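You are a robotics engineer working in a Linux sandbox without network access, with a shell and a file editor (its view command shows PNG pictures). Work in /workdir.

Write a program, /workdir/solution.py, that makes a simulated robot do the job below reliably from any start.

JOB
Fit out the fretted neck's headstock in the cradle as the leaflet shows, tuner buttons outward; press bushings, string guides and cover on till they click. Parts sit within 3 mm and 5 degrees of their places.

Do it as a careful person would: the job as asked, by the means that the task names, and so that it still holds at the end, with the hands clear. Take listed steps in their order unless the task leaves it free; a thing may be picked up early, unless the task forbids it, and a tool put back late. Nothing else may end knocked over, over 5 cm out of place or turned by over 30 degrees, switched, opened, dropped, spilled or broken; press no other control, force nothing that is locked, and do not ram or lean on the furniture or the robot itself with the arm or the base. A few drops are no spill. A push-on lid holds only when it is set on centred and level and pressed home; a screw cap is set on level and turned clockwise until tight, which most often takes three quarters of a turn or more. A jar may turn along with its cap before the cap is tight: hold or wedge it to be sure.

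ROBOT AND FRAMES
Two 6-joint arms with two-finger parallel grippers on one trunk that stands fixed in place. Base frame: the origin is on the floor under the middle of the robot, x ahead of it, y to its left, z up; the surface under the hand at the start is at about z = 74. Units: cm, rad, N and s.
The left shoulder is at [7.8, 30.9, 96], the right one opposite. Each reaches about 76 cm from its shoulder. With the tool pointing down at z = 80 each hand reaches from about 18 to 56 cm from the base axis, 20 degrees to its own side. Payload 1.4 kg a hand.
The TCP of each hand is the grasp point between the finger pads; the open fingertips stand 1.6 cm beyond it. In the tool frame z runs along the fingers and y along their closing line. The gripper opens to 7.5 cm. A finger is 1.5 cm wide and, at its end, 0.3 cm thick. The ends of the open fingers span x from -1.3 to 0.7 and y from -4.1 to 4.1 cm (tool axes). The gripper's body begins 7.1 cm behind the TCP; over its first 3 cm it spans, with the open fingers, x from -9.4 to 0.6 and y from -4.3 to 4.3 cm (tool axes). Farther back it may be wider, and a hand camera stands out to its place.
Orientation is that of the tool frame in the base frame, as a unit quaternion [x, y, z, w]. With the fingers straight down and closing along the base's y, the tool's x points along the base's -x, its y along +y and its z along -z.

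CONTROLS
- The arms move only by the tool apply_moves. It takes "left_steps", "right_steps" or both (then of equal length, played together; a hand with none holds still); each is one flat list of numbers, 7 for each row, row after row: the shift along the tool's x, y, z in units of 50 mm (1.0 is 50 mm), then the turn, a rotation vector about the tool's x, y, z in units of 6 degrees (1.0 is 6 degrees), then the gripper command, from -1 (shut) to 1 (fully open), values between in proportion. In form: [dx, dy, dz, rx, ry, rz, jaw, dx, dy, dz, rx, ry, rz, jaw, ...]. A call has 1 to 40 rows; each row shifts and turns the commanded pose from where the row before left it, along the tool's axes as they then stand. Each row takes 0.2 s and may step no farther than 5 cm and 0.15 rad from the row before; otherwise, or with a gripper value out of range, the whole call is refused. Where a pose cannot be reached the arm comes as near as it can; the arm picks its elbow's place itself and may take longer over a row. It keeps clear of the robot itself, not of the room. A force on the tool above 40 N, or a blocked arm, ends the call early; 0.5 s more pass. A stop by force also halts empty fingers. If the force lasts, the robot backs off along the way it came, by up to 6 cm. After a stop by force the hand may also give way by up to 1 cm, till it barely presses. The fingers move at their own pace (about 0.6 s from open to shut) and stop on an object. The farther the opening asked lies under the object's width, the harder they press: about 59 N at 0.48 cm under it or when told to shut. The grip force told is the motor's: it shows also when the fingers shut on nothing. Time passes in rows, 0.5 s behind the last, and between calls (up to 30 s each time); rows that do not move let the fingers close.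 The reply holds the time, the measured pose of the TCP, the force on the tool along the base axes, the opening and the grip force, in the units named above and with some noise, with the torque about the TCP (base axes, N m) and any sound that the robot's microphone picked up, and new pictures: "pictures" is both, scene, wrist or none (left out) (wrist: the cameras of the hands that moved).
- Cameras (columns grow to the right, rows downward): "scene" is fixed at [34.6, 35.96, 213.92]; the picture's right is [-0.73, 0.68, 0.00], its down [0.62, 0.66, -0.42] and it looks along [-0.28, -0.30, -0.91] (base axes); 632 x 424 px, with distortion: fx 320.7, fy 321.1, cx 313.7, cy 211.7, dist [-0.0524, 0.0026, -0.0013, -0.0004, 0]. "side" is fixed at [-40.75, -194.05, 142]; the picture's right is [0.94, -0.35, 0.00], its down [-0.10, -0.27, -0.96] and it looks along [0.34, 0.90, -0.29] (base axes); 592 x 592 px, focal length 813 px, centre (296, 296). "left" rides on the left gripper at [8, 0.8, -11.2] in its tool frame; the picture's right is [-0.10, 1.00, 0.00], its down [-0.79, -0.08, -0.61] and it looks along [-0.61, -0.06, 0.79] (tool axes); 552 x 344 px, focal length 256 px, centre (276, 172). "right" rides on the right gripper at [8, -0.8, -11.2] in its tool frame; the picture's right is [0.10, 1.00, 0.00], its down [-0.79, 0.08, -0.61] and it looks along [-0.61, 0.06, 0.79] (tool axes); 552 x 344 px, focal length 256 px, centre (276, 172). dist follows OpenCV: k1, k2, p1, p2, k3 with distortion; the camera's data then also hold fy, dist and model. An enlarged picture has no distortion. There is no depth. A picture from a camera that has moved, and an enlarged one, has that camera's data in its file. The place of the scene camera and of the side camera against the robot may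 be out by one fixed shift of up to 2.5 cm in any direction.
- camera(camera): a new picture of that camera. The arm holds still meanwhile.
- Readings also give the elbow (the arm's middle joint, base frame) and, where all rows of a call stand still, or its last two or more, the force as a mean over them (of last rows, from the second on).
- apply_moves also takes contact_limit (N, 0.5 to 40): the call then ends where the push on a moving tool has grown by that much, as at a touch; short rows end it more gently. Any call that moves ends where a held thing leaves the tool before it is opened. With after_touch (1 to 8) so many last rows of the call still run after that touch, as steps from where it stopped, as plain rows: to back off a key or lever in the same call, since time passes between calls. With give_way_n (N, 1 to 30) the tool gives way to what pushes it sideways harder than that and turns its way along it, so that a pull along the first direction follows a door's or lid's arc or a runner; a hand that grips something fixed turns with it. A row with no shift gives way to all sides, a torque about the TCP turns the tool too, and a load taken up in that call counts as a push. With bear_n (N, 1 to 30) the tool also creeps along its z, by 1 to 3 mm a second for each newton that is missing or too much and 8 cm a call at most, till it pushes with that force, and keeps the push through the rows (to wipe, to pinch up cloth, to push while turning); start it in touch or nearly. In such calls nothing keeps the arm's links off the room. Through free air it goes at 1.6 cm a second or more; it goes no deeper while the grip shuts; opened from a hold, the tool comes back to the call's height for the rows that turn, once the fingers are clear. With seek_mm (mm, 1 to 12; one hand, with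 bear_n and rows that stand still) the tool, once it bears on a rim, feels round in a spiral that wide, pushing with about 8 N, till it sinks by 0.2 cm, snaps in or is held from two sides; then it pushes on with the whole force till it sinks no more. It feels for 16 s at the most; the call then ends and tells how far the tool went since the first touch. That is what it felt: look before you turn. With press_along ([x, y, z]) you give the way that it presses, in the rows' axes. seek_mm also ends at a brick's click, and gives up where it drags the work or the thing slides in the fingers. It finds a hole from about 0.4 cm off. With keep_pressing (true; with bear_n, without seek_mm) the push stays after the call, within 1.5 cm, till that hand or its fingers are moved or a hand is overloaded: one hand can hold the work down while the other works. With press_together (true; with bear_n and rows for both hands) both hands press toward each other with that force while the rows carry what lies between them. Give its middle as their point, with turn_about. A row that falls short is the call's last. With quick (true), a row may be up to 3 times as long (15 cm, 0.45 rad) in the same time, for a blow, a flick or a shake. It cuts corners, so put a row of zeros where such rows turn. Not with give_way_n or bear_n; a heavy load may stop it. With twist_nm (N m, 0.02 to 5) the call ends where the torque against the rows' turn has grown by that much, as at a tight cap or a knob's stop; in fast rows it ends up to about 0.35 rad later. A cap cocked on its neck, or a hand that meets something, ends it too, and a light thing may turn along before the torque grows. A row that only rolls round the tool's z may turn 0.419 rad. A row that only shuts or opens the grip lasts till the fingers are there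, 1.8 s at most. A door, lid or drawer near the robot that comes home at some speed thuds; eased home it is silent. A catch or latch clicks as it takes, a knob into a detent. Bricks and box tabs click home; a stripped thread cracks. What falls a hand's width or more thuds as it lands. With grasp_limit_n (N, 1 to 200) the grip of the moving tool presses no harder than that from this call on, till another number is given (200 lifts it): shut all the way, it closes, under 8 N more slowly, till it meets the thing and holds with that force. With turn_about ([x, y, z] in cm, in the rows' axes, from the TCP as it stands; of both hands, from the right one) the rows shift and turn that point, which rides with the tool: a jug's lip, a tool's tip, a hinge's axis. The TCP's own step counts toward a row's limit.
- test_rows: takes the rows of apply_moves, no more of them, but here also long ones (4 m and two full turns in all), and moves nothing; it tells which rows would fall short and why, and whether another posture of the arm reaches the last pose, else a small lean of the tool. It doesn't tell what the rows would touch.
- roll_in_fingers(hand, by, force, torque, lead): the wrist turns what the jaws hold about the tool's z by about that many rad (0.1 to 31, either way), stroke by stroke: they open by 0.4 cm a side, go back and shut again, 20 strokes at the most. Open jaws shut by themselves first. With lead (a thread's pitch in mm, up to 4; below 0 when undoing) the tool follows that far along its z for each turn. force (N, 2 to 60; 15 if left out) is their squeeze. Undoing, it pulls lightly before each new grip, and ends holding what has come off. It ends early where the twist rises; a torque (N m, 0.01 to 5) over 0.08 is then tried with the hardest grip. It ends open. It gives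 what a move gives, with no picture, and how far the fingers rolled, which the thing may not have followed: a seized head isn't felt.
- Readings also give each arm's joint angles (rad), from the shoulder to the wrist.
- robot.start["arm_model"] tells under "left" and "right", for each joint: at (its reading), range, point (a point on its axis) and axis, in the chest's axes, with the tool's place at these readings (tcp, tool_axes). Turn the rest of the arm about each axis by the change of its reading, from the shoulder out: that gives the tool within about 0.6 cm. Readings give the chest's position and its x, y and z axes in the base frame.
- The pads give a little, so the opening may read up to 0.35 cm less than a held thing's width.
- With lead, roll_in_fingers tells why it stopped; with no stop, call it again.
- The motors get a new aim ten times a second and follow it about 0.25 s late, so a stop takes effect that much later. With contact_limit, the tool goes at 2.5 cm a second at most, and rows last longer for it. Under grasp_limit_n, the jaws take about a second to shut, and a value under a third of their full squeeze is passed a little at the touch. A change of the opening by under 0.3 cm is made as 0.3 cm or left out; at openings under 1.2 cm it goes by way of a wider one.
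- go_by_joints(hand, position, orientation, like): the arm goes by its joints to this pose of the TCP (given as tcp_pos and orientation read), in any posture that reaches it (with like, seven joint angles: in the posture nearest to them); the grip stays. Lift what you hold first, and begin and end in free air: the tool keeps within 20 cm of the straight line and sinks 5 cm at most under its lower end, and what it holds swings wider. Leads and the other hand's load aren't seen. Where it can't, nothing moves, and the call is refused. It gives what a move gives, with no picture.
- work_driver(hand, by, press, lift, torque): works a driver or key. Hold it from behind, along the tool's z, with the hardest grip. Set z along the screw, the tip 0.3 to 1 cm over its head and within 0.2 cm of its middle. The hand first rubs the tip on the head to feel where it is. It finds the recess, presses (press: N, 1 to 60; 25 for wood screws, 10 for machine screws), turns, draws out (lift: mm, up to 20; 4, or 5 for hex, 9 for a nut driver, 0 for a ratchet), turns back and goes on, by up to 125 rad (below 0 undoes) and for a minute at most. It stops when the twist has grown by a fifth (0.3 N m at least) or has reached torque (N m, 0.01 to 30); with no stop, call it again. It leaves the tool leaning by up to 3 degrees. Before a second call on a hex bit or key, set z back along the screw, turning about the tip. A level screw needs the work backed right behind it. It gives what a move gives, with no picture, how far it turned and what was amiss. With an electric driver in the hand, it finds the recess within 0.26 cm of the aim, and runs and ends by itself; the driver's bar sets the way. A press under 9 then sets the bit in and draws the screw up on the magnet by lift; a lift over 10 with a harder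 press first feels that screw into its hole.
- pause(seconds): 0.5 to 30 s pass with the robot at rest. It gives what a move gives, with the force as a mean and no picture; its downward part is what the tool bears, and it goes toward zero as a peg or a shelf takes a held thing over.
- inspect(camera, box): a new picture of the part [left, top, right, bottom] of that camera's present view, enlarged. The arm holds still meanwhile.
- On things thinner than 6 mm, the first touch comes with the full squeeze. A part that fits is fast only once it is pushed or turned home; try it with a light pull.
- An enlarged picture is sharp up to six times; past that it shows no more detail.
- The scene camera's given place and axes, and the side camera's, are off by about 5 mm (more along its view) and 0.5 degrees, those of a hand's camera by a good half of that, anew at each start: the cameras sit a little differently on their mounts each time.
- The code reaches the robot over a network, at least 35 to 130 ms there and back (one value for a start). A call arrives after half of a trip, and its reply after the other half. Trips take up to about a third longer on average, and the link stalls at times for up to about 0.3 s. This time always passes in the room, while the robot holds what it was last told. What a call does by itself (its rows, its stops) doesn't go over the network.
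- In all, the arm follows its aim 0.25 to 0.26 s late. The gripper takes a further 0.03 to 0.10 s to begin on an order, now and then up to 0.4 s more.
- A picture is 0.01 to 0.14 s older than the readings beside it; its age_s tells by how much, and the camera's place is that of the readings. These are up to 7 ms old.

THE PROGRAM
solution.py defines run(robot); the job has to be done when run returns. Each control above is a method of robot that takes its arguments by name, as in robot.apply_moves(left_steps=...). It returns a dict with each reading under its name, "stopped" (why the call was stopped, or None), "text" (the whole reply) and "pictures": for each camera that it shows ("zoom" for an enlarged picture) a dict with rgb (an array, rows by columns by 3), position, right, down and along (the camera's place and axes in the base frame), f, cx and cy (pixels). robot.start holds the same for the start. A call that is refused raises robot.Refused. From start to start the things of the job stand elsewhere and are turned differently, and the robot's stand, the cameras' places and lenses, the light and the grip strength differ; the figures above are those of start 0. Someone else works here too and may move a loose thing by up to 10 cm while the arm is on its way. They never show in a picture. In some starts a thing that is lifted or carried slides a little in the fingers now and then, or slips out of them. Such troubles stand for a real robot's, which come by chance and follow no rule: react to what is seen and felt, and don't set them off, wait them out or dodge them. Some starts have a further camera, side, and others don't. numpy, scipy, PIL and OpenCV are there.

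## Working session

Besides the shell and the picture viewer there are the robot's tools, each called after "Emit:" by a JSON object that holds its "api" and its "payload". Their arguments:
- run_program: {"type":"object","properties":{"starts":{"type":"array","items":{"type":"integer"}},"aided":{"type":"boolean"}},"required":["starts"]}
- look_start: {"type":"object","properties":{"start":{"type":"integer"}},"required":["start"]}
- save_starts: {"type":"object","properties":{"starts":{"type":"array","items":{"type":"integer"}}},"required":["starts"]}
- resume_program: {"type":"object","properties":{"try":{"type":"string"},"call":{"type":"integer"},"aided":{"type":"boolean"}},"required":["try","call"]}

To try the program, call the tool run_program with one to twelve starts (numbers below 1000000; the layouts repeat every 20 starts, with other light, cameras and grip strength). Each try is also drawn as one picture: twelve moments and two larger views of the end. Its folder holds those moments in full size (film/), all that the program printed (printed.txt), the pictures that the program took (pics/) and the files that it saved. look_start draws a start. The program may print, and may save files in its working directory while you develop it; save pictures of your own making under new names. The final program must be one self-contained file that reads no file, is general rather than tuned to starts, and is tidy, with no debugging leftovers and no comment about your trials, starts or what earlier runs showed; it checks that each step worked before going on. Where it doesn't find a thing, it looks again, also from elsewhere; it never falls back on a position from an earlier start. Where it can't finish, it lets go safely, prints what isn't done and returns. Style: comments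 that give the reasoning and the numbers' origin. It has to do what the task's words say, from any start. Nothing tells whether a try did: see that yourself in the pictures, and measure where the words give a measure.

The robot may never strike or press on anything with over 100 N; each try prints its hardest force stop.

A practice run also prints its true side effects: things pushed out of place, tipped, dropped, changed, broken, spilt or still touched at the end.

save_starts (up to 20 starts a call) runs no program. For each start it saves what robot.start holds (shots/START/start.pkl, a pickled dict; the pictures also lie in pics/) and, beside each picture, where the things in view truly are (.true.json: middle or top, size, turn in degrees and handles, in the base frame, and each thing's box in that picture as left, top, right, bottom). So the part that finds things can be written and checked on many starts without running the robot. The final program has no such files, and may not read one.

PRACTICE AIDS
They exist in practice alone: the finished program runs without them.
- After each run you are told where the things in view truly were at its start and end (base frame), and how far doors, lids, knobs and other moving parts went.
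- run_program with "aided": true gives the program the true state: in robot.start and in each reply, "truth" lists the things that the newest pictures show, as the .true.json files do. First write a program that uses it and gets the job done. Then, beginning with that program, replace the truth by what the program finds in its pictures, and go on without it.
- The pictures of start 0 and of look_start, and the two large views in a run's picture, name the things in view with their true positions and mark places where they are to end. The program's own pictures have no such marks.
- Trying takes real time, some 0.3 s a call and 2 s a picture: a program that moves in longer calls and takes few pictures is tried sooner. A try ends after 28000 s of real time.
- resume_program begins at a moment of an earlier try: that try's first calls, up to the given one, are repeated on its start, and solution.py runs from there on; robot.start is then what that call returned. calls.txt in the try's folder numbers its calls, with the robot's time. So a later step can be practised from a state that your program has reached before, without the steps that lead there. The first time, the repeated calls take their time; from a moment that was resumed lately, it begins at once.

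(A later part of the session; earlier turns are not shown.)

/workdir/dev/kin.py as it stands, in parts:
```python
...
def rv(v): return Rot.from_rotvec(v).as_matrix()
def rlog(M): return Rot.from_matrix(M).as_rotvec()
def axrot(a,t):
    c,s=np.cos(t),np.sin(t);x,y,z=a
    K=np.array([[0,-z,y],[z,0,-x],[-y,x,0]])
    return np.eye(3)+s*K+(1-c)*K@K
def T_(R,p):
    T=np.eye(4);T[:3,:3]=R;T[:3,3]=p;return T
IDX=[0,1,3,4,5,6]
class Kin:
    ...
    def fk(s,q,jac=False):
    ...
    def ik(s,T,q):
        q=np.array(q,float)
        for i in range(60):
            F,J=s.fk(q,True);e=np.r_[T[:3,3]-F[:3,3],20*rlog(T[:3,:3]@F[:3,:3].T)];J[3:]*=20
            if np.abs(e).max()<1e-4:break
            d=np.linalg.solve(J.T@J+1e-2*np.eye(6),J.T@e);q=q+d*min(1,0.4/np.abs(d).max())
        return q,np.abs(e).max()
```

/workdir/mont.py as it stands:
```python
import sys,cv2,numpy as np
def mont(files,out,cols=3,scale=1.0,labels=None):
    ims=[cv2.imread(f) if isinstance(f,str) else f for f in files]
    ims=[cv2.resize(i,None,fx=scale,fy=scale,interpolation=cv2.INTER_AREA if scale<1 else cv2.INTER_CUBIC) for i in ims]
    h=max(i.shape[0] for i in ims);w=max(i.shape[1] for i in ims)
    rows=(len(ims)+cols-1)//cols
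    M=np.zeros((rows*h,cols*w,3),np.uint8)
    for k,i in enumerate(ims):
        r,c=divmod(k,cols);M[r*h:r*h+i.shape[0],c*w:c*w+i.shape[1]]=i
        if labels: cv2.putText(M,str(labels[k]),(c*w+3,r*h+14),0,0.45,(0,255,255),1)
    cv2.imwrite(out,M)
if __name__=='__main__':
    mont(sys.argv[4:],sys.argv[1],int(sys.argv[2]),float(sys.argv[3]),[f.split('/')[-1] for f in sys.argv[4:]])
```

```bash
cd /workdir; cat > an2.py <<'E'
import sys,pickle;sys.path.insert(0,'dev')
from kin import *
np.set_printoptions(precision=2,suppress=True,linewidth=200)
am,log=pickle.load(open(sys.argv[1]+'/log.pkl','rb'))
K=Kin(am['left'],np.array([0,0,96.]))
D=[];W=[];Js=[]
for tag,qc,r in log:
    q=np.array(r['left_joint angles'])[IDX]
    F,J=K.fk(q,True);J[:3]/=100
    D.append(q-qc);W.append(np.r_[r['left_contact_force'],r['left_moment']]);Js.append(J)
D=np.array(D);W=np.array(W)
for sl in (slice(0,48),slice(48,96)):
    X=np.c_[D[sl],np.ones(48)]
    c=np.linalg.lstsq(X,W[sl],rcond=None)[0]
    print((X@c-W[sl]).std(0)); 
    print((Js[sl.start].T@c.T))
E
python3 an2.py runs/007_start0
```

```text
[0.9  0.48 0.49 0.02 0.02 0.02]
[[ 34.67   0.38   3.02   5.72 -16.27   8.49  -0.07]
 [ 23.07  12.85  28.57   5.21  -9.12   6.06   0.01]
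 [ 43.37 -23.41  38.98  -9.05  12.26  13.21   0.05]
 [ 24.42 -30.89  14.61  -8.43  18.18   7.03   0.03]
 [-16.75   0.75   0.67  -1.06  10.44  -6.51   0.03]
 [  7.85   1.71   1.33   1.5   -6.17   5.11  -0.02]]
[1.78 1.23 0.67 0.02 0.03 0.03]
[[ 65.9    3.27  -9.79  -6.9  -13.56  14.39  -0.04]
 [-11.33   2.9   48.    39.97  29.16 -37.2    0.  ]
 [ 19.3  -38.78  57.48  68.32  44.5  -65.83  -0.07]
 [ 29.13 -44.36  36.68  53.86  32.6  -52.35  -0.09]
 [-16.13  -1.27   3.02   2.     5.67  -5.76  -0.01]
 [  3.38   4.47  -3.29  -5.09  -3.65   9.4    0.01]]
```

```bash
cd /workdir; cat >> an2.py <<'E'
print('---')
for name in ('pos','posw'):
 for lam in (0,0.03):
  A=[];b=[]
  for d,w,J in zip(D,W,Js):
    Jp=J[:3].copy()
    if name=='posw': Jp[:,3:]=0
    M=np.linalg.solve(Jp@Jp.T+lam**2*np.eye(3),Jp)*d
    A.append(M);b.append(w[:3])
  x=np.linalg.lstsq(np.vstack(A),np.concatenate(b),rcond=None)[0]
  res=(np.vstack(A)@x-np.concatenate(b)).reshape(-1,3)
  print(name,lam,x,res[:48].std(0),res[48:].std(0),res[:48].mean(0),res[48:].mean(0))
A=[];b=[]
for d,w,J in zip(D,W,Js):
    M=np.linalg.solve(J@J.T,J)*d;A.append(M[3:]);b.append(w[3:])
x=np.linalg.lstsq(np.vstack(A),np.concatenate(b),rcond=None)[0]
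res=(np.vstack(A)@x-np.concatenate(b)).reshape(-1,3);print(x,res.std(0))
E
python3 an2.py runs/007_start0 | sed -n '/---/,$p'
```

```text
---
pos 0 [ 43.23  39.76  91.02  24.    64.94 359.33] [1.45 0.77 0.92] [2.83 1.91 1.47] [-0.27 -0.01  0.27] [-0.49 -0.04  0.6 ]
pos 0.03 [ 43.37  39.91  91.72  24.35  66.48 367.46] [1.45 0.78 0.91] [2.84 1.92 1.46] [-0.27 -0.01  0.27] [-0.49 -0.05  0.59]
posw 0 [45.69 37.14 44.04  0.    0.    0.  ] [1.   0.57 0.9 ] [2.46 1.69 1.98] [-0.09 -0.2   0.16] [-0.57  0.13  0.95]
posw 0.03 [46.07 38.01 45.15  0.    0.    0.  ] [1.01 0.58 0.89] [2.46 1.7  1.97] [-0.09 -0.2   0.16] [-0.57  0.13  0.94]
[-1.14  0.16 -0.33  1.61  2.83  4.78] [0.03 0.03 0.03]
```

```bash
cd /workdir; cat > dev/arm0.py <<'E'
DOWN=np.diag([-1.,1,-1])
def tool(p,yaw=0,pitch=0,side=0):
    r=np.radians
    return T_(axrot([0,0,1],r(yaw))@axrot([0,1,0],-r(pitch))@axrot([1,0,0],r(side))@DOWN,p)
class Arm:
    def __init__(s,robot,side):
        s.robot=robot;s.side=side;st=robot.start
        s.kin=Kin(st['arm_model'][side],np.array([0,0,96.]))
        s.read(st);s.C=s.T.copy();s.qc=s.kin.ik(s.C,s.q)[0];s.jaw=1.
        s.hi=np.array([6,26,15,17,17,14])/1000.;s.lo=-s.hi.copy()
    def read(s,r):
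        s.r=r
        s.T=T_(Rot.from_quat(r[s.side+'_orientation']).as_matrix(),r[s.side+'_tcp_pos'])
        q=np.array(r[s.side+'_joint angles'])[IDX]
        F,J=s.kin.fk(q,True);Jp=J[:3]
        s.q=q+Jp.T@np.linalg.solve(Jp@Jp.T+100*np.eye(3),s.T[:3,3]-F[:3,3])
        s.width=r[s.side+'_width']
    def rows(s,qs,jaw):
        out=[];C=s.C
        for q in qs:
            T=s.kin.fk(q);D=np.linalg.inv(C)@T
            out+=list(D[:3,3]/5)+list(np.degrees(rlog(D[:3,:3]))/6)+[jaw];C=T
        return [float(x) for x in out],C
    def dense(s,qs,step=4.5):
        out=[];q0=s.qc
        for q in qs:
            n=1
            while True:
                P=[q0+(q-q0)*i/n for i in range(n+1)];Ts=[s.kin.fk(x) for x in P]
                if all(np.linalg.norm(a[:3,3]-b[:3,3])<step and np.linalg.norm(rlog(a[:3,:3].T@b[:3,:3]))<0.14 for a,b in zip(Ts,Ts[1:])):break
                n+=1
            out+=P[1:];q0=q
        return out
    def send(s,qs,jaw=None,**k):
        if jaw is not None:s.jaw=jaw
        qs=s.dense(qs)
        for i in range(0,len(qs),40):
            rows,C=s.rows(qs[i:i+40],s.jaw)
            r=s.robot.apply_moves(**{s.side+'_steps':rows},pictures='none',**k)
            s.C=C;s.qc=qs[i:i+40][-1];s.read(r)
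            if r['stopped']: print('STOPPED',r['stopped']);break
        return r
    def solve(s,T):
        for seed in (s.q,np.array([0,0.5,1.5,1,1.57,0])):
            q,e=s.kin.ik(T,seed)
            if e<0.01 and np.all(q>s.kin.rng[:,0]+0.06) and np.all(q<s.kin.rng[:,1]-0.06): return q
    def go(s,T):
        q=s.solve(T)
        if q is None: return False
        rows,_=s.rows(s.dense([q])[:40],s.jaw)
        t=s.robot.test_rows(**{s.side+'_steps':rows})
        if 'fall short' in t['text'] and 'row' in t['text'].split('fall short')[1][:12]: print('short',t['text'][:200]);return False
        s.send([q,q]);return True
E
cat > body.py <<'E'
import pickle
def run(robot):
    rng=np.random.default_rng(1)
    A={h:Arm(robot,h) for h in('left','right')}
    print(robot.test_rows(left_steps=[0,0,0,0,0,0,1])['text'])
    tr=robot.start['truth'];tr=tr['things'] if isinstance(tr,dict) else tr
    P=np.array([t['centre'] for t in tr if t['name']!='fretted neck']);c=np.median(P,0)
    log=[]
    for h in('left','right'):
        a=A[h];o=A['right' if h=='left' else 'left']
        o.go(tool([28,-38 if h=='left' else 44,98]))
        n=0
        for it in range(400):
            yaw=rng.uniform(-90,90)+(-20 if h=='left' else 40);pitch=rng.uniform(-10,32)
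            tgt=c+np.r_[rng.uniform(-7,7,2),0]
            T=tool([0,0,0],yaw,pitch);cam=T[:3,:3]@[8,0,-11.2];d=T[:3,:3]@np.array([-0.35,0,0.94])
            z=rng.uniform(85,93);T[:3,3]=tgt-cam-d*(tgt[2]-z-cam[2])/d[2]
            if T[0,3]<22 or T[0,3]>c[0]+12:continue
            q=a.solve(T)
            if q is None:continue
            if min(a.kin.fk(x)[2,3] for x in a.dense([q]))<84: continue
            if not a.go(T):continue
            r=robot.camera(camera=h)
            log.append((h,a.q.copy(),a.qc.copy(),a.r[h+'_joint angles'],a.T.copy(),r['pictures'][h],r['truth']))
            n+=1
            if n>=(22 if h=='left' else 12):break
    pickle.dump((robot.start['arm_model'],log),open('log.pkl','wb'))
    print(log[0][-1][:3])
E
cat dev/kin.py dev/arm0.py body.py > solution.py
```

```text
(no output)
```

Emit:
{"api": "run_program", "payload": {"starts": [0,3], "aided": true}}

```text
start 0: the program ran to its end; ended at 94 s after 107 calls; force stops 0; side effects: none; picture: runs/008_start0/film.png
truly, at the start (base frame, cm): fretted neck middle [33.9, -36.1, 75.3], turned -88.0 degrees; machine head middle [33.2, 12.6, 75.9], turned 84.0 degrees; machine head middle [23.9, -0.7, 75.9], turned -11.0 degrees; machine head middle [28.1, 2.1, 75.9], turned 6.0 degrees; machine head middle [28.9, 7.5, 75.9], turned 118.0 degrees; machine head middle [38.9, 12.7, 75.9], turned 175.0 degrees; machine head middle [37.0, 7.5, 75.9], turned -92.0 degrees; slotted bone nut middle [27.6, 16.6, 74.6], turned -170.0 degrees; tuner bushing middle [53.2, 13.9, 76.0], turned 82.0 degrees; tuner bushing middle [33.0, 18.6, 74.6], turned -13.0 degrees; tuner bushing middle [30.5, 26.6, 74.6], turned 153.0 degrees; tuner bushing middle [47.9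, 18.3, 76.0], turned -47.0 degrees; tuner bushing middle [35.8, -0.4, 74.6], turned -67.0 degrees; tuner bushing middle [38.4, 23.0, 74.6], turned 98.0 degrees; string guide middle [24.0, -15.7, 74.6], turned 45.0 degrees; string guide middle [50.2, 10.1, 74.5], turned -145.0 degrees
truly, at the end (base frame, cm): fretted neck middle [33.9, -36.1, 75.3], turned -88.0 degrees; machine head middle [33.2, 12.6, 75.9], turned 84.0 degrees; machine head middle [23.9, -0.7, 75.9], turned -11.0 degrees; machine head middle [28.1, 2.1, 75.9], turned 6.0 degrees; machine head middle [28.9, 7.5, 75.9], turned 118.0 degrees; machine head middle [38.9, 12.7, 75.9], turned 175.0 degrees; machine head middle [37.0, 7.5, 75.9], turned -92.0 degrees; slotted bone nut middle [27.6, 16.6, 74.6], turned -170.0 degrees; tuner bushing middle [53.2, 13.9, 76.0], turned 82.0 degrees; tuner bushing middle [33.0, 18.6, 74.6], turned -13.0 degrees; tuner bushing middle [47.9, 18.3, 76.0], turned -47.0 degrees; tuner bushing middle [35.8, -0.4, 74.6], turned -67.0 degrees; tuner bushing middle [38.4, 23.0, 74.6], turned 98.0 degrees; string guide middle [24.0, -15.7, 74.6], turned 45.0 degrees; string guide middle [50.2, 10.1, 74.5], turned -145.0 degrees; truss rod cover middle [55.3, 25.2, 74.6], turned 61.0 degrees
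every row is in reach
[{'name': 'fretted neck', 'centre': [33.9, -36.1, 75.3], 'size': [64.1, 8.0, 2.5], 'yaw': -88.0, 'tilt': 0, 'foot_top_z': [74.0, 76.5]}, {'name': 'machine head', 'centre': [33.2, 12.6, 75.9], 'size': [2.0, 4.4, 3.8], 'yaw': 84.0, 'tilt': 0, 'foot_top_z': [74.0, 77.8]}, {'name': 'machine head', 'centre': [23.9, -0.7, 75.9], 'size': [2.0, 4.4, 3.8], 'yaw': -11.0, 'tilt': 0, 'foot_top_z': [74.0, 77.8]}]

start 3: the program ran to its end; ended at 101 s after 107 calls; force stops 0; side effects: none; picture: runs/008_start3/film.png
truly, at the start (base frame, cm): fretted neck middle [37.0, -34.5, 75.3], turned -90.0 degrees; machine head middle [38.5, 17.7, 75.9], turned 66.0 degrees; machine head middle [42.4, 25.8, 75.9], turned -34.0 degrees; machine head middle [40.6, 0.2, 75.9], turned 92.0 degrees; machine head middle [38.9, 11.4, 75.9], turned 117.0 degrees; machine head middle [28.7, 3.7, 75.9], turned 173.0 degrees; machine head middle [34.8, 6.7, 75.9], turned 86.0 degrees; slotted bone nut middle [55.0, 14.4, 76.0], turned 6.0 degrees; tuner bushing middle [58.5, 23.5, 74.6], turned -115.0 degrees; tuner bushing middle [29.6, 26.5, 74.6], turned 173.0 degrees; tuner bushing middle [34.1, 0.7, 74.6], turned 164.0 degrees; tuner bushing middle [43.5, -5.9, 74.6], turned 27.0 degrees; tuner bushing middle [31.0, 23.1, 74.6], turned 84.0 degrees; tuner bushing middle [50.6, 11.7, 76.0], turned -117.0 degrees; string guide middle [50.8, 24.9, 74.6], turned 147.0 degrees; string guide middle [42.9, 5.1, 74.6], turned 65.0 degrees
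truly, at the end (base frame, cm): fretted neck middle [37.0, -34.5, 75.3], turned -90.0 degrees; machine head middle [38.5, 17.7, 75.9], turned 66.0 degrees; machine head middle [42.4, 25.8, 75.9], turned -34.0 degrees; machine head middle [40.6, 0.2, 75.9], turned 92.0 degrees; machine head middle [38.9, 11.4, 75.9], turned 117.0 degrees; machine head middle [28.7, 3.7, 75.9], turned 173.0 degrees; machine head middle [34.8, 6.7, 75.9], turned 86.0 degrees; slotted bone nut middle [55.0, 14.4, 76.0], turned 6.0 degrees; tuner bushing middle [58.5, 23.5, 74.6], turned -115.0 degrees; tuner bushing middle [29.6, 26.5, 74.6], turned 173.0 degrees; tuner bushing middle [34.1, 0.7, 74.6], turned 164.0 degrees; tuner bushing middle [43.5, -5.9, 74.6], turned 27.0 degrees; tuner bushing middle [31.0, 23.1, 74.6], turned 84.0 degrees; tuner bushing middle [50.6, 11.7, 76.0], turned -117.0 degrees; string guide middle [50.8, 24.9, 74.6], turned 147.0 degrees; string guide middle [42.9, 5.1, 74.6], turned 65.0 degrees
every row is in reach
[{'name': 'fretted neck', 'centre': [37.0, -34.5, 75.3], 'size': [64.1, 8.0, 2.5], 'yaw': -90.0, 'tilt': 0, 'foot_top_z': [74.0, 76.5]}, {'name': 'machine head', 'centre': [38.5, 17.7, 75.9], 'size': [2.0, 4.4, 3.8], 'yaw': 66.0, 'tilt': 0, 'foot_top_z': [74.0, 77.8]}, {'name': 'machine head', 'centre': [42.4, 25.8, 75.9], 'size': [2.0, 4.4, 3.8], 'yaw': -34.0, 'tilt': 0, 'foot_top_z': [74.0, 77.8]}]
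```

```bash
cd /workdir; ls runs; ls -la --time-style=full-iso runs/008*/log.pkl runs/009*/log.pkl
```

```text
002_start0
003_start0
004_start0
005_start0
006_start0
007_start0
008_start0
008_start3
-rw-r--r-- 1 agent agent 19475173 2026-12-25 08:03:28.902631969 +0000 runs/008_start0/log.pkl
-rw-r--r-- 1 agent agent 19475155 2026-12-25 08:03:27.770631915 +0000 runs/008_start3/log.pklls: cannot access 'runs/009*/log.pkl': No such file or directory
```

```bash
cd /workdir; ls runs/008_start0/pics | head; python3 - <<'E'
import pickle,sys,cv2,numpy as np
from mont import mont
ims=[]
for s in (0,3):
    am,log=pickle.load(open(f'runs/008_start{s}/log.pkl','rb'))
    for k in (0,3,7,12,24,30):
        h,q,qc,qr,T,p,tr=log[k]
        im=np.ascontiguousarray(p['rgb'][:,:,::-1])
        for t in tr:
            v=np.array(t['centre'])-p['position'];u=np.array([v@p['right'],v@p['down']])/(v@p['along'])*p['f']+[p['cx'],p['cy']]
            cv2.circle(im,(int(u[0]),int(u[1])),2,(0,0,255),-1)
        ims.append(im)
print(log[0][-1][-1])
mont(ims,'v/a.png',3,1)
E
```

```text
000_left.json
000_left.png
000_right.json
000_right.png
000_scene.json
000_scene.png
000_side.json
000_side.png
006_left.json
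006_left.png
{'name': 'truss rod cover', 'centre': [60.4, 12.2, 76.0], 'size': [3.4, 1.9, 1.2], 'yaw': -135.0, 'tilt': 0, 'foot_top_z': [75.4, 76.6]}
```

View /workdir/v/a.png

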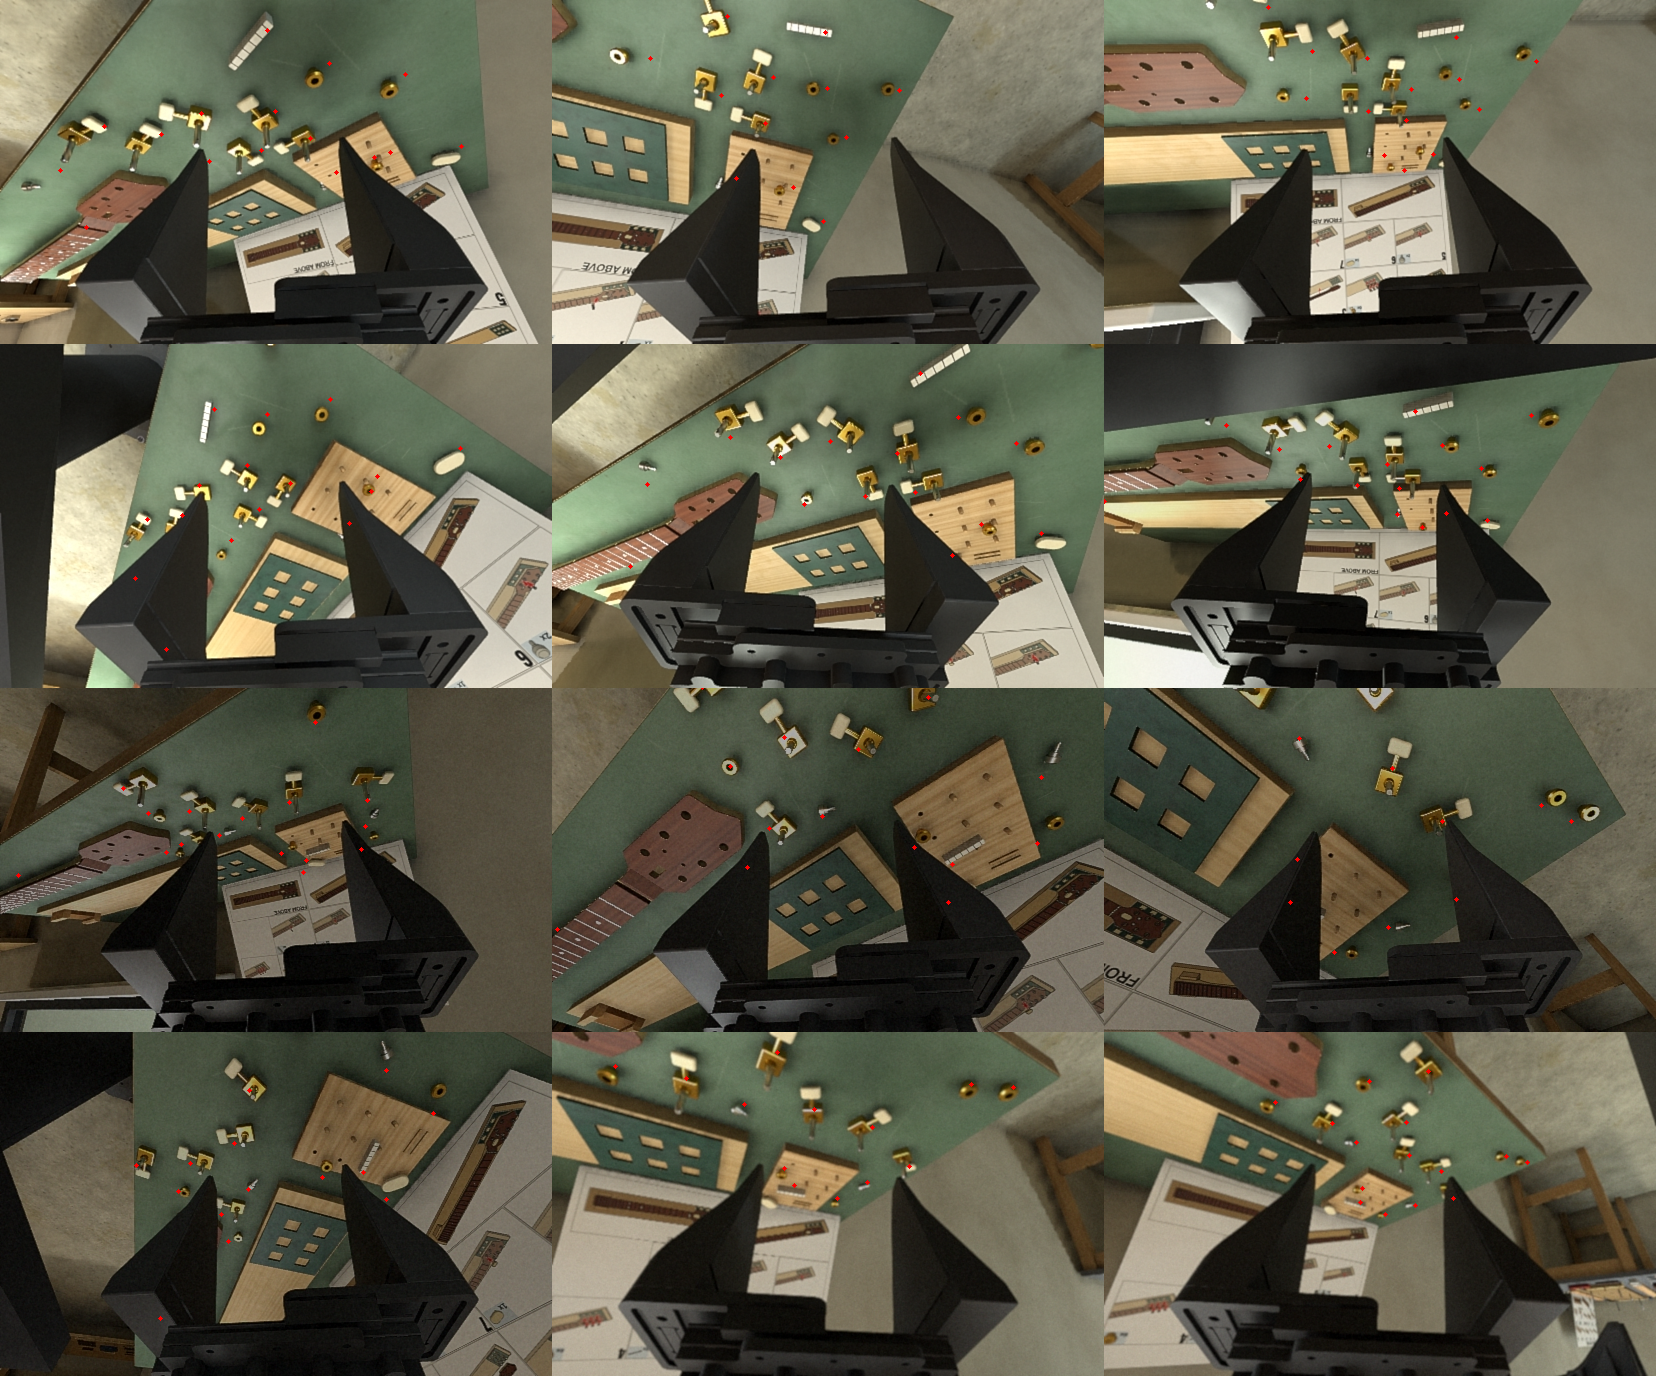

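```bash
cd /workdir
cat > body.py <<'E'
import pickle,cv2
def run(robot):
    A={h:Arm(robot,h) for h in('left','right')}
    log={}
    def shot(h,name,P,zs):
        a=A[h];r=robot.camera(camera=h);p=r['pictures'][h]
        v=np.array(P)-p['position'];u=np.array([v@p['right'],v@p['down']])/(v@p['along'])*p['f']+[p['cx'],p['cy']]
        u+=(-14,6) if h=='left' else (5,-3)
        log[name]=(h,a.q.copy(),a.T.copy(),p,r['truth'],A['left'].T.copy())
        for z in zs:
            w,hh=276/z,172/z
            x=np.clip(u[0],w,552-w);y=np.clip(u[1],hh,344-hh)
            r=robot.inspect(camera=h,box=[x-w,y-hh,x+w,y+hh]);p=r['pictures']['zoom'];cv2.imwrite(name+'_z%d.png'%z,p['rgb'][:,:,::-1])
            log[name+'_z%d'%z]=(h,a.q.copy(),a.T.copy(),p,r['truth'],A['left'].T.copy())
    def look(h,P,yaw,pitch,dist,name,zs=(3,),v=-0.3):
        T=tool([0,0,0],yaw,pitch);Rm=T[:3,:3]
        d=np.array([-0.61,0,0.79])+v*np.array([-0.79,0,-0.61]); d/=np.linalg.norm(d)
        T[:3,3]=np.array(P)-Rm@(np.array([8,0.8 if h=='left' else -0.8,-11.2])+dist*d)
        a=A[h]
        if a.T[2,3]<86:
            U=a.T.copy();U[2,3]=87;a.go(U)
        U=T.copy();U[2,3]=max(U[2,3],87)
        if not a.go(U) or not a.go(T): print(name,'no',T[:3,3]);return
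        shot(h,name,P,zs)
    L=A['left'];L.jaw=-0.5
    L.go(tool([38,8,94],0,0))
    look('right',L.T[:3,3]+[2,0,2],90,53,22,'fing_y',(2,4),-0.25)
    L.go(tool([38,8,94],-90,0))
    look('right',L.T[:3,3]+[0,0,2],90,53,22,'fing_x',(2,4),-0.25)
    L.jaw=1;L.go(tool([28,40,98]))
    look('right',[24,-15.7,74.6],85,30,19,'guide',(6,))
    look('right',[34,-10,75.5],30,-5,22,'head',(2,))
    look('right',[34,-16,76],0,30,21,'slot',(3,))
    look('right',[34,-16,76],0,-8,21,'slot2',(3,))
    look('right',[33,-62,75.5],-40,20,26,'heel',(2,))
    look('right',[46,-58,77],-20,20,26,'saddle',(2,))
    A['right'].go(tool([28,-38,98]))
    look('left',[47,-2,76],-30,20,24,'pockets',(2,))
    look('left',[49,16,76],-10,10,26,'block',(2,))
    look('left',[33.2,12.6,75.5],-90,35,21,'mh_side',(4,))
    look('left',[33.2,12.6,75.5],-30,-5,19,'mh_top',(4,))
    look('left',[38.4,23,74.6],-40,35,21,'bush_side',(6,))
    look('left',[55.3,25.2,74.6],-10,35,21,'cover_side',(5,))
    look('left',[55.3,25.2,74.6],0,12,21,'cover_top',(5,))
    look('left',[27.6,16.6,74.6],-40,30,20,'nut',(4,))
    pickle.dump((robot.start['arm_model'],log),open('log.pkl','wb'))
E
cat dev/kin.py dev/arm0.py body.py > solution.py
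```

```text
(no output)
```

Emit:
{"api": "run_program", "payload": {"starts": [0], "aided": true}}

```text
start 0: the program ran to its end; ended at 76 s after 123 calls; force stops 0; side effects: none; picture: runs/009_start0/film.png
truly, at the start (base frame, cm): fretted neck middle [33.9, -36.1, 75.3], turned -88.0 degrees; machine head middle [33.2, 12.6, 75.9], turned 84.0 degrees; machine head middle [23.9, -0.7, 75.9], turned -11.0 degrees; machine head middle [28.1, 2.1, 75.9], turned 6.0 degrees; machine head middle [28.9, 7.5, 75.9], turned 118.0 degrees; machine head middle [38.9, 12.7, 75.9], turned 175.0 degrees; machine head middle [37.0, 7.5, 75.9], turned -92.0 degrees; slotted bone nut middle [27.6, 16.6, 74.6], turned -170.0 degrees; tuner bushing middle [53.2, 13.9, 76.0], turned 82.0 degrees; tuner bushing middle [33.0, 18.6, 74.6], turned -13.0 degrees; tuner bushing middle [30.5, 26.6, 74.6], turned 153.0 degrees; tuner bushing middle [47.9, 18.3, 76.0], turned -47.0 degrees; tuner bushing middle [35.8, -0.4, 74.6], turned -67.0 degrees; tuner bushing middle [38.4, 23.0, 74.6], turned 98.0 degrees; string guide middle [24.0, -15.7, 74.6], turned 45.0 degrees; string guide middle [50.2, 10.1, 74.5], turned -145.0 degrees
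truly, at the end (base frame, cm): fretted neck middle [33.9, -36.1, 75.3], turned -88.0 degrees; machine head middle [33.2, 12.6, 75.9], turned 84.0 degrees; machine head middle [23.9, -0.7, 75.9], turned -11.0 degrees; machine head middle [28.1, 2.1, 75.9], turned 6.0 degrees; machine head middle [28.9, 7.5, 75.9], turned 118.0 degrees; machine head middle [38.9, 12.7, 75.9], turned 175.0 degrees; machine head middle [37.0, 7.5, 75.9], turned -92.0 degrees; slotted bone nut middle [27.6, 16.6, 74.6], turned -170.0 degrees; tuner bushing middle [53.2, 13.9, 76.0], turned 82.0 degrees; tuner bushing middle [33.0, 18.6, 74.6], turned -13.0 degrees; tuner bushing middle [30.5, 26.6, 74.6], turned 153.0 degrees; tuner bushing middle [35.8, -0.4, 74.6], turned -67.0 degrees; tuner bushing middle [38.4, 23.0, 74.6], turned 98.0 degrees; string guide middle [24.0, -15.7, 74.6], turned 45.0 degrees; string guide middle [50.2, 10.1, 74.5], turned -145.0 degrees; truss rod cover middle [55.3, 25.2, 74.6], turned 61.0 degrees
short left hand would fall short: row 2, 3, 4, 5, 6, 7, 8, 9, 10, 11, 12 (row 2: the arm would meet the other arm; short by 0.2 cm and 0.087 rad; no clear posture reaches the last pose from here; it does wi
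```

```bash
cd /workdir/runs/009_start0; python3 - <<'E'
import sys,glob,cv2; sys.path.insert(0,'/workdir')
from mont import mont
fs=sorted(glob.glob('*_z*.png'))
import numpy as np
ims=[cv2.imread(f)[::-1,::-1] for f in fs]
ims=[(255*(i/255.)**0.5).astype(np.uint8) if 'fing' in f else np.ascontiguousarray(i) for i,f in zip(ims,fs)]
mont(ims,'/workdir/v/a.png',3,1,fs)
E
```

```text
(no output)
```

View /workdir/v/a.png

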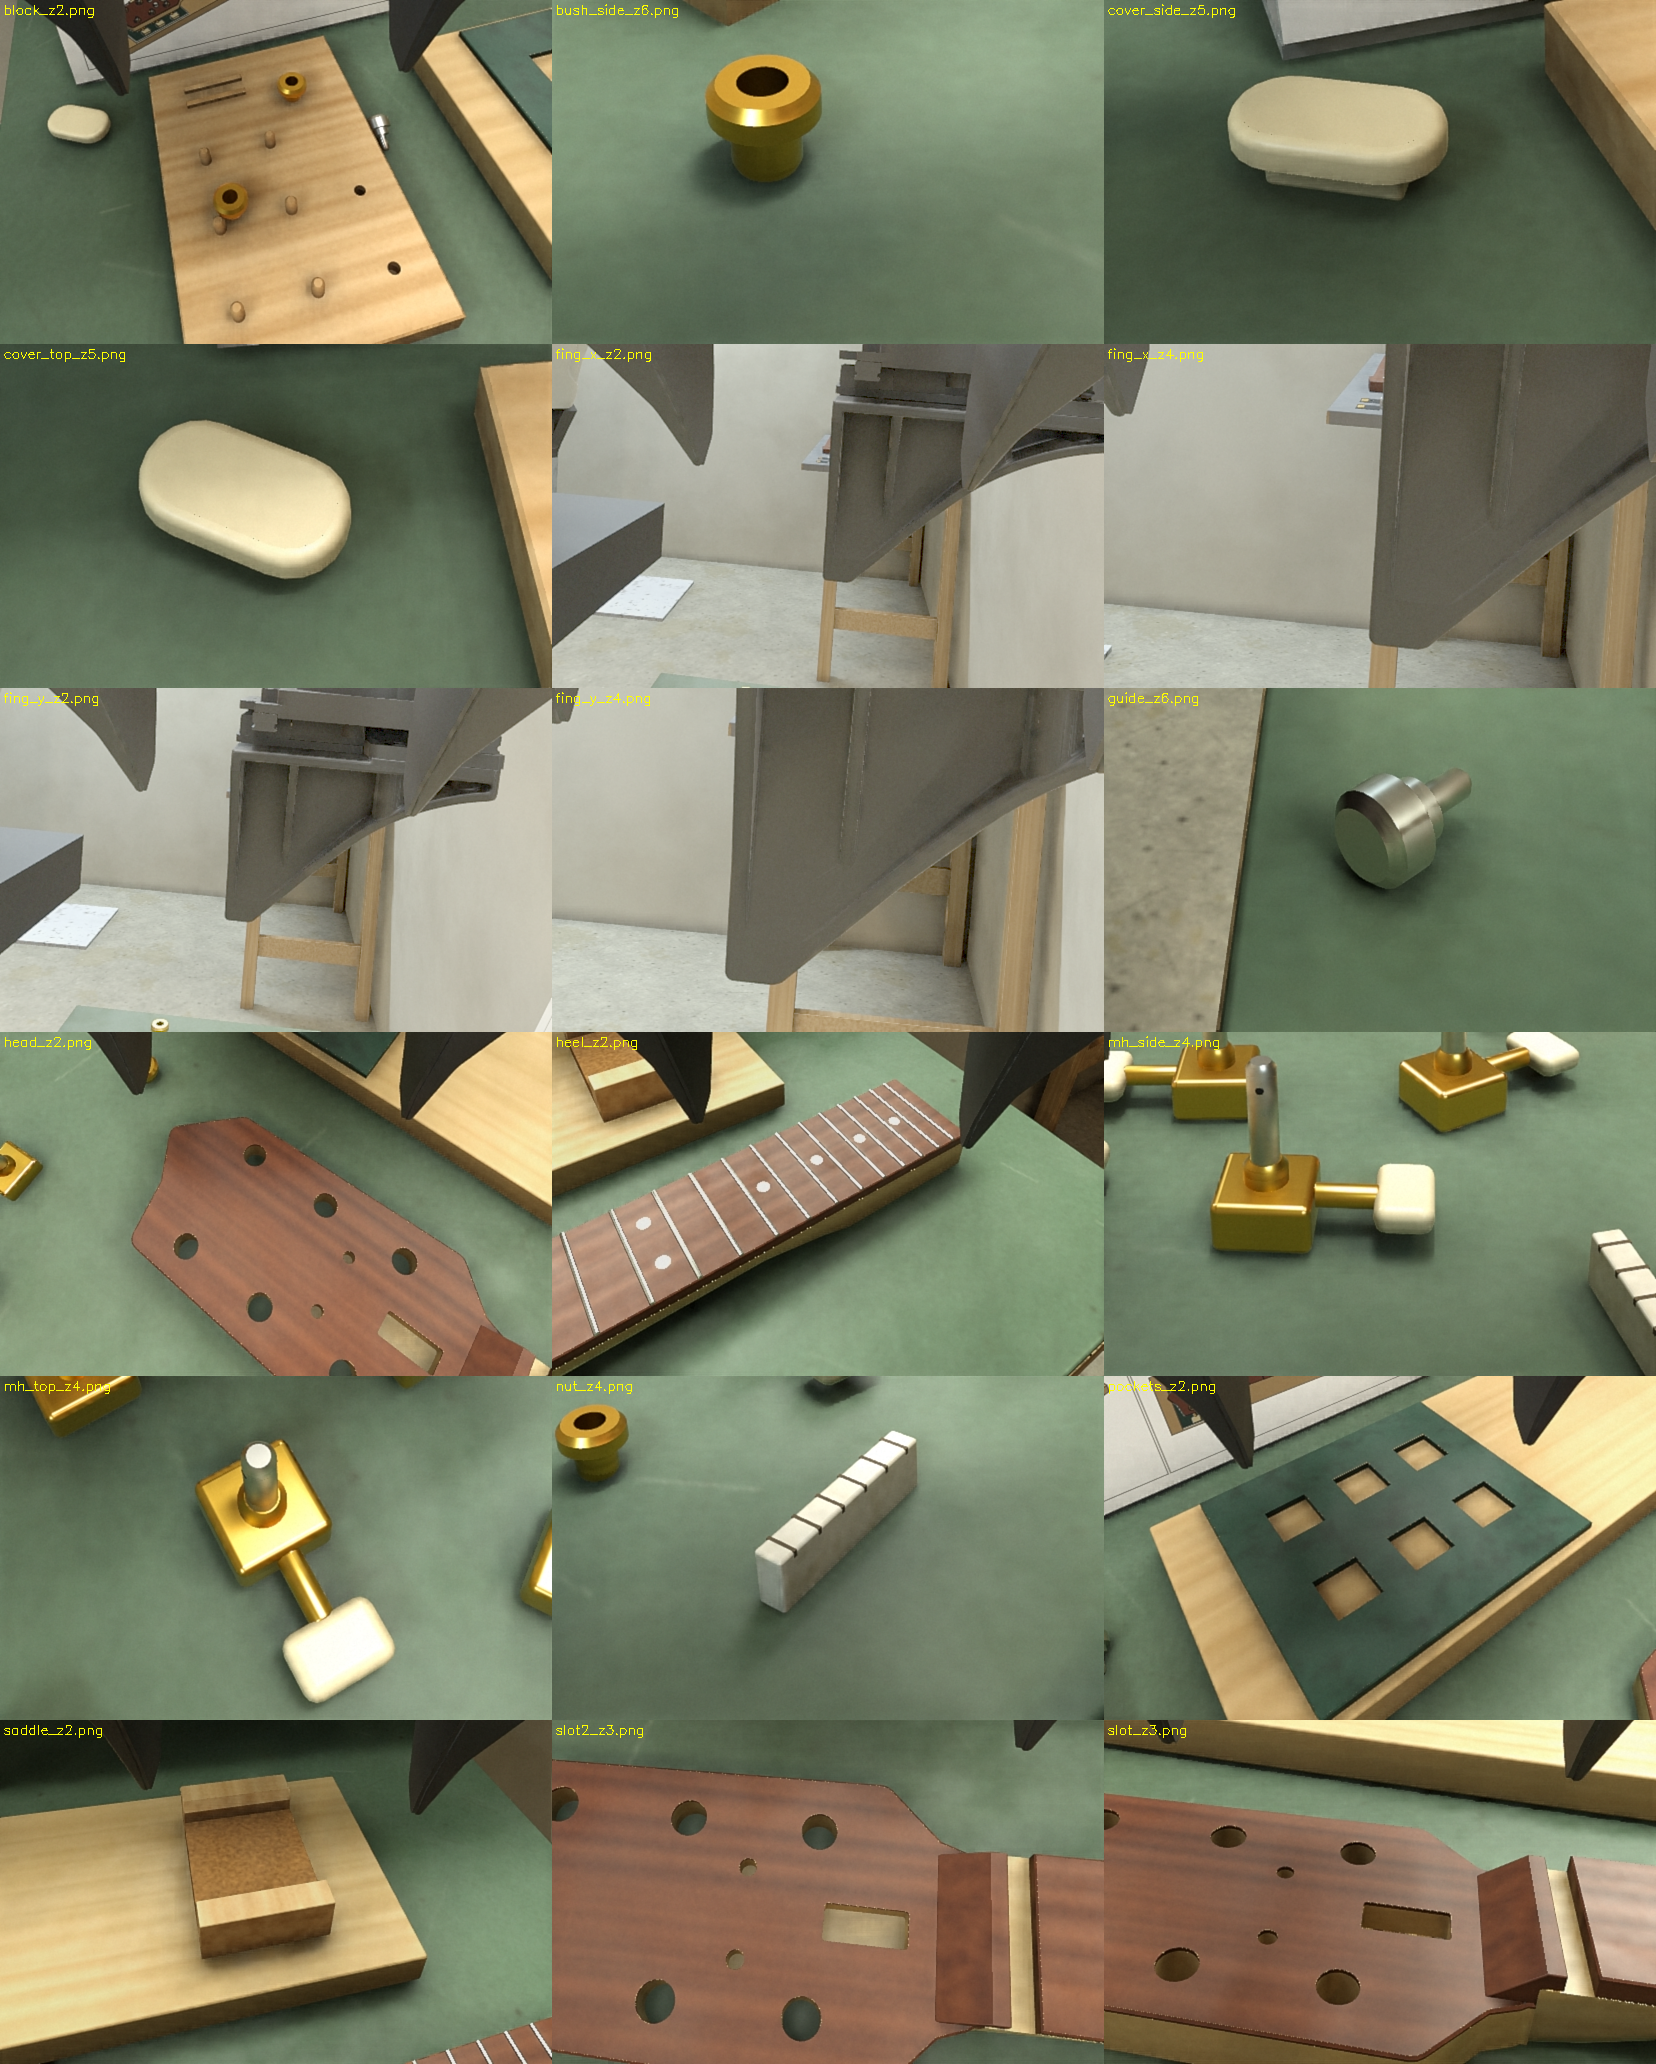

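```bash
cd /workdir; cat > dev/vis0.py <<'E'
import cv2,numpy as np
from scipy.spatial import ConvexHull
from kin import *
def inv(T): return T_(T[:3,:3].T,-T[:3,:3].T@T[:3,3])
def app(T,P): return P@T[:3,:3].T+T[:3,3]
def tw(x): return T_(rv(x[3:]),x[:3])
def flat(x,y,z,yaw): return T_(axrot([0,0,1],yaw),[x,y,z])
class Solid:
    def __init__(s,V,outline=True):
        s.V=np.array(V,float);s.outline=outline
        E=np.unique(np.round(ConvexHull(s.V).equations,4),axis=0);s.A=E[:,:3];s.b=E[:,3]
    def hides(s,P,eye,grow=-0.02):
        a=P@s.A.T+s.b-grow;d=(s.A@eye+s.b-grow)-a
        with np.errstate(divide='ignore',invalid='ignore'): t=-a/d
        lo=np.where(d<0,t,0).max(1,initial=0);hi=np.where(d>0,t,1).min(1,initial=1)
        return lo<hi
def ring(r,z,c=(0,0),n=32):
    a=np.arange(n)*2*np.pi/n
    return np.c_[c[0]+r*np.cos(a),c[1]+r*np.sin(a),np.full(n,z)]
def lathe(prof,n=32): return np.vstack([ring(r,z,n=n) for r,z in prof])
def box(lo,hi,r=0):
    C=np.array([[x,y,z] for x in(lo[0]+r,hi[0]-r) for y in(lo[1]+r,hi[1]-r) for z in(lo[2]+r,hi[2]-r)])
    if not r:return C
    S=np.array([[np.cos(a)*np.cos(b),np.sin(a)*np.cos(b),np.sin(b)] for a in np.linspace(0,np.pi/2,4) for b in np.linspace(0,np.pi/2,4)])
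    return np.vstack([c+r*S*np.sign(c-C.mean(0)) for c in C])
def loop(P): P=np.array(P,float);return np.stack([P,np.roll(P,-1,0)],1)
def line(P): P=np.array(P,float);return np.stack([P[:-1],P[1:]],1)
def rect(c,w,h,z): return [[c[0]-w/2,c[1]-h/2,z],[c[0]+w/2,c[1]-h/2,z],[c[0]+w/2,c[1]+h/2,z],[c[0]-w/2,c[1]+h/2,z]]
class Shape:
    def __init__(s,solids=(),edges=()):
        s.solids=list(solids);s.edges=np.concatenate(edges) if len(edges) else np.zeros((0,2,3))
    def samples(s,view,T,step=4,screens=()):
        M=inv(view.T)@T;eye=inv(M)[:3,3];segs=[s.edges]
        for b in s.solids:
            if not b.outline:continue
            V=app(M,b.V)
            if V[:,2].min()<1:continue
            h=cv2.convexHull((V[:,:2]/V[:,2:]*1000).astype(np.float32),returnPoints=False)[:,0]
            segs.append(loop(b.V[h]))
        S=np.concatenate(segs);Q=app(M,S);ok=Q[:,:,2].min(1)>1;S=S[ok];Q=Q[ok]
        U=Q[...,:2]/Q[...,2:]*view.f;L=np.minimum(np.linalg.norm(U[:,1]-U[:,0],axis=1),2000)
        cum=np.r_[0,np.cumsum(L)];t=np.arange(step/2,cum[-1],step);i=np.searchsorted(cum,t)-1
        P=S[i,0]+((t-cum[i])/L[i])[:,None]*(S[i,1]-S[i,0]);D=(U[i,1]-U[i,0]);D/=np.linalg.norm(D,axis=1)[:,None]
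        u=view.proj(app(T,P));ok=(u>3).all(1)&(u<np.array(view.size)-4).all(1);P=P[ok];D=D[ok]
        for b in s.solids:
            ok=~b.hides(P,eye);P=P[ok];D=D[ok]
        for sh,Ts,grow in screens:
            Mi=inv(Ts)@T
            for b in sh.solids:
                ok=~b.hides(app(Mi,P),app(Mi,eye),grow);P=P[ok];D=D[ok]
        return P,np.c_[D[:,1],-D[:,0]]
class View:
    def __init__(s,p):
        s.rgb=p['rgb'];U,_,V=np.linalg.svd(np.c_[p['right'],p['down'],p['along']])
        s.T=T_(U@V,p['position']);s.f=p['f'];s.c=np.array([p['cx'],p['cy']]);s.size=s.rgb.shape[1::-1]
        g=np.log(cv2.GaussianBlur(s.rgb.astype(np.float32),(0,0),0.8)+25)
        s.lab=np.dstack([g.mean(2),2*(g[...,0]-g[...,1]),1.5*(g[...,1]-g[...,2])])
        gx=cv2.Sobel(s.lab,-1,1,0,scale=1/8);gy=cv2.Sobel(s.lab,-1,0,1,scale=1/8)
        s.G=np.dstack([(gx*gx).sum(2),(gx*gy).sum(2),(gy*gy).sum(2)])
    def proj(s,P):
        V=(P-s.T[:3,3])@s.T[:3,:3];return V[...,:2]/V[...,2:]*s.f+s.c-0.5
    def resp(s,U,N):
        G=cv2.remap(s.G,U[...,0].astype(np.float32),U[...,1].astype(np.float32),cv2.INTER_LINEAR)
        e=G[...,0]*N[:,:1]**2+2*G[...,1]*N[:,:1]*N[:,1:]+G[...,2]*N[:,1:]**2
        return np.sqrt(np.maximum(2*e-G[...,0]-G[...,2],0))
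    def search(s,u,N,reach,soft=0.04):
        t=np.arange(-np.ceil(reach*2+2),np.ceil(reach*2+2)+0.1,0.5)
        e=s.resp(u[:,None]+t[None,:,None]*N[:,None],N)
        pk=np.zeros_like(e);pk[:,1:-1]=(e[:,1:-1]>=e[:,:-2])&(e[:,1:-1]>e[:,2:])
        sc=pk*e/(e+soft)*np.exp(-0.5*(t/reach)**2);k=np.clip(sc.argmax(1),2,len(t)-3);i=np.arange(len(u))
        a,b,c=e[i,k-2],e[i,k],e[i,k+2]
        return t[k]+np.clip(0.5*(a-c)/np.minimum(a-2*b+c,-1e-6),-0.5,0.5),np.where(sc[i,k]>0,b*b/(b*b+soft**2),0)
def draw(view,items,scale=1,im=None,col=(0,0,255),screens=()):
    if im is None: im=cv2.resize(np.ascontiguousarray(view.rgb[:,:,::-1]),None,fx=scale,fy=scale,interpolation=cv2.INTER_CUBIC)
    for sh,T in items:
        P,N=sh.samples(view,T,3,screens)
        for u in (view.proj(app(T,P))+0.5)*scale-0.5:
            x,y=np.round(u).astype(int)
            if 0<=y<im.shape[0] and 0<=x<im.shape[1]: im[y,x]=col
    return im
E
cat > rect.py <<'E'
import sys,pickle;sys.path.insert(0,'dev')
from vis0 import *
from mont import mont
am,log=pickle.load(open('runs/009_start0/log.pkl','rb'))
def top(v,c,w,h,z,s=50):
    X,Y=np.meshgrid(np.arange(w*s)/s+c[1]-w/2,np.arange(h*s)/s+c[0]-h/2)
    U=v.proj(np.dstack([Y,X,np.full_like(X,z)])).astype(np.float32)
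    im=cv2.remap(np.ascontiguousarray(v.rgb[:,:,::-1]),U[...,0],U[...,1],cv2.INTER_CUBIC)
    for i in range(0,w*s,s):
        for j in range(0,h*s,s): cv2.circle(im,(i,j),1,(255,255,0),-1)
    return im
print([ (t['name'],t['centre'],t['size'],t['yaw'],t['foot_top_z']) for k in log for t in log[k][4] if t['name'] in('neck cradle','bushing block')][:8])
mont([top(View(log['pockets_z2'][3]),(47,-1),18,14,76.3),top(View(log['head_z2'][3]),(33,-11),18,14,75.5)],'v/a.png',2)
E
python3 rect.py
```

```text
[('bushing block', [49.2, 16.0, 75.1], [10.4, 15.6, 2.3], -90.0, [74.0, 76.3]), ('bushing block', [49.2, 16.0, 75.1], [10.4, 15.6, 2.3], -90.0, [74.0, 76.3]), ('bushing block', [49.2, 16.0, 75.1], [10.4, 15.6, 2.3], -90.0, [74.0, 76.3]), ('bushing block', [49.2, 16.0, 75.1], [10.4, 15.6, 2.3], -90.0, [74.0, 76.3]), ('bushing block', [49.2, 16.0, 75.1], [10.4, 15.6, 2.3], -90.0, [74.0, 76.3]), ('bushing block', [49.2, 16.0, 75.1], [10.4, 15.6, 2.3], -90.0, [74.0, 76.3]), ('neck cradle', [47.8, -28.0, 76.2], [69.0, 13.2, 4.3], -90.0, [74.0, 78.3]), ('neck cradle', [47.8, -28.0, 76.2], [69.0, 13.2, 4.3], -90.0, [74.0, 78.3])]
```

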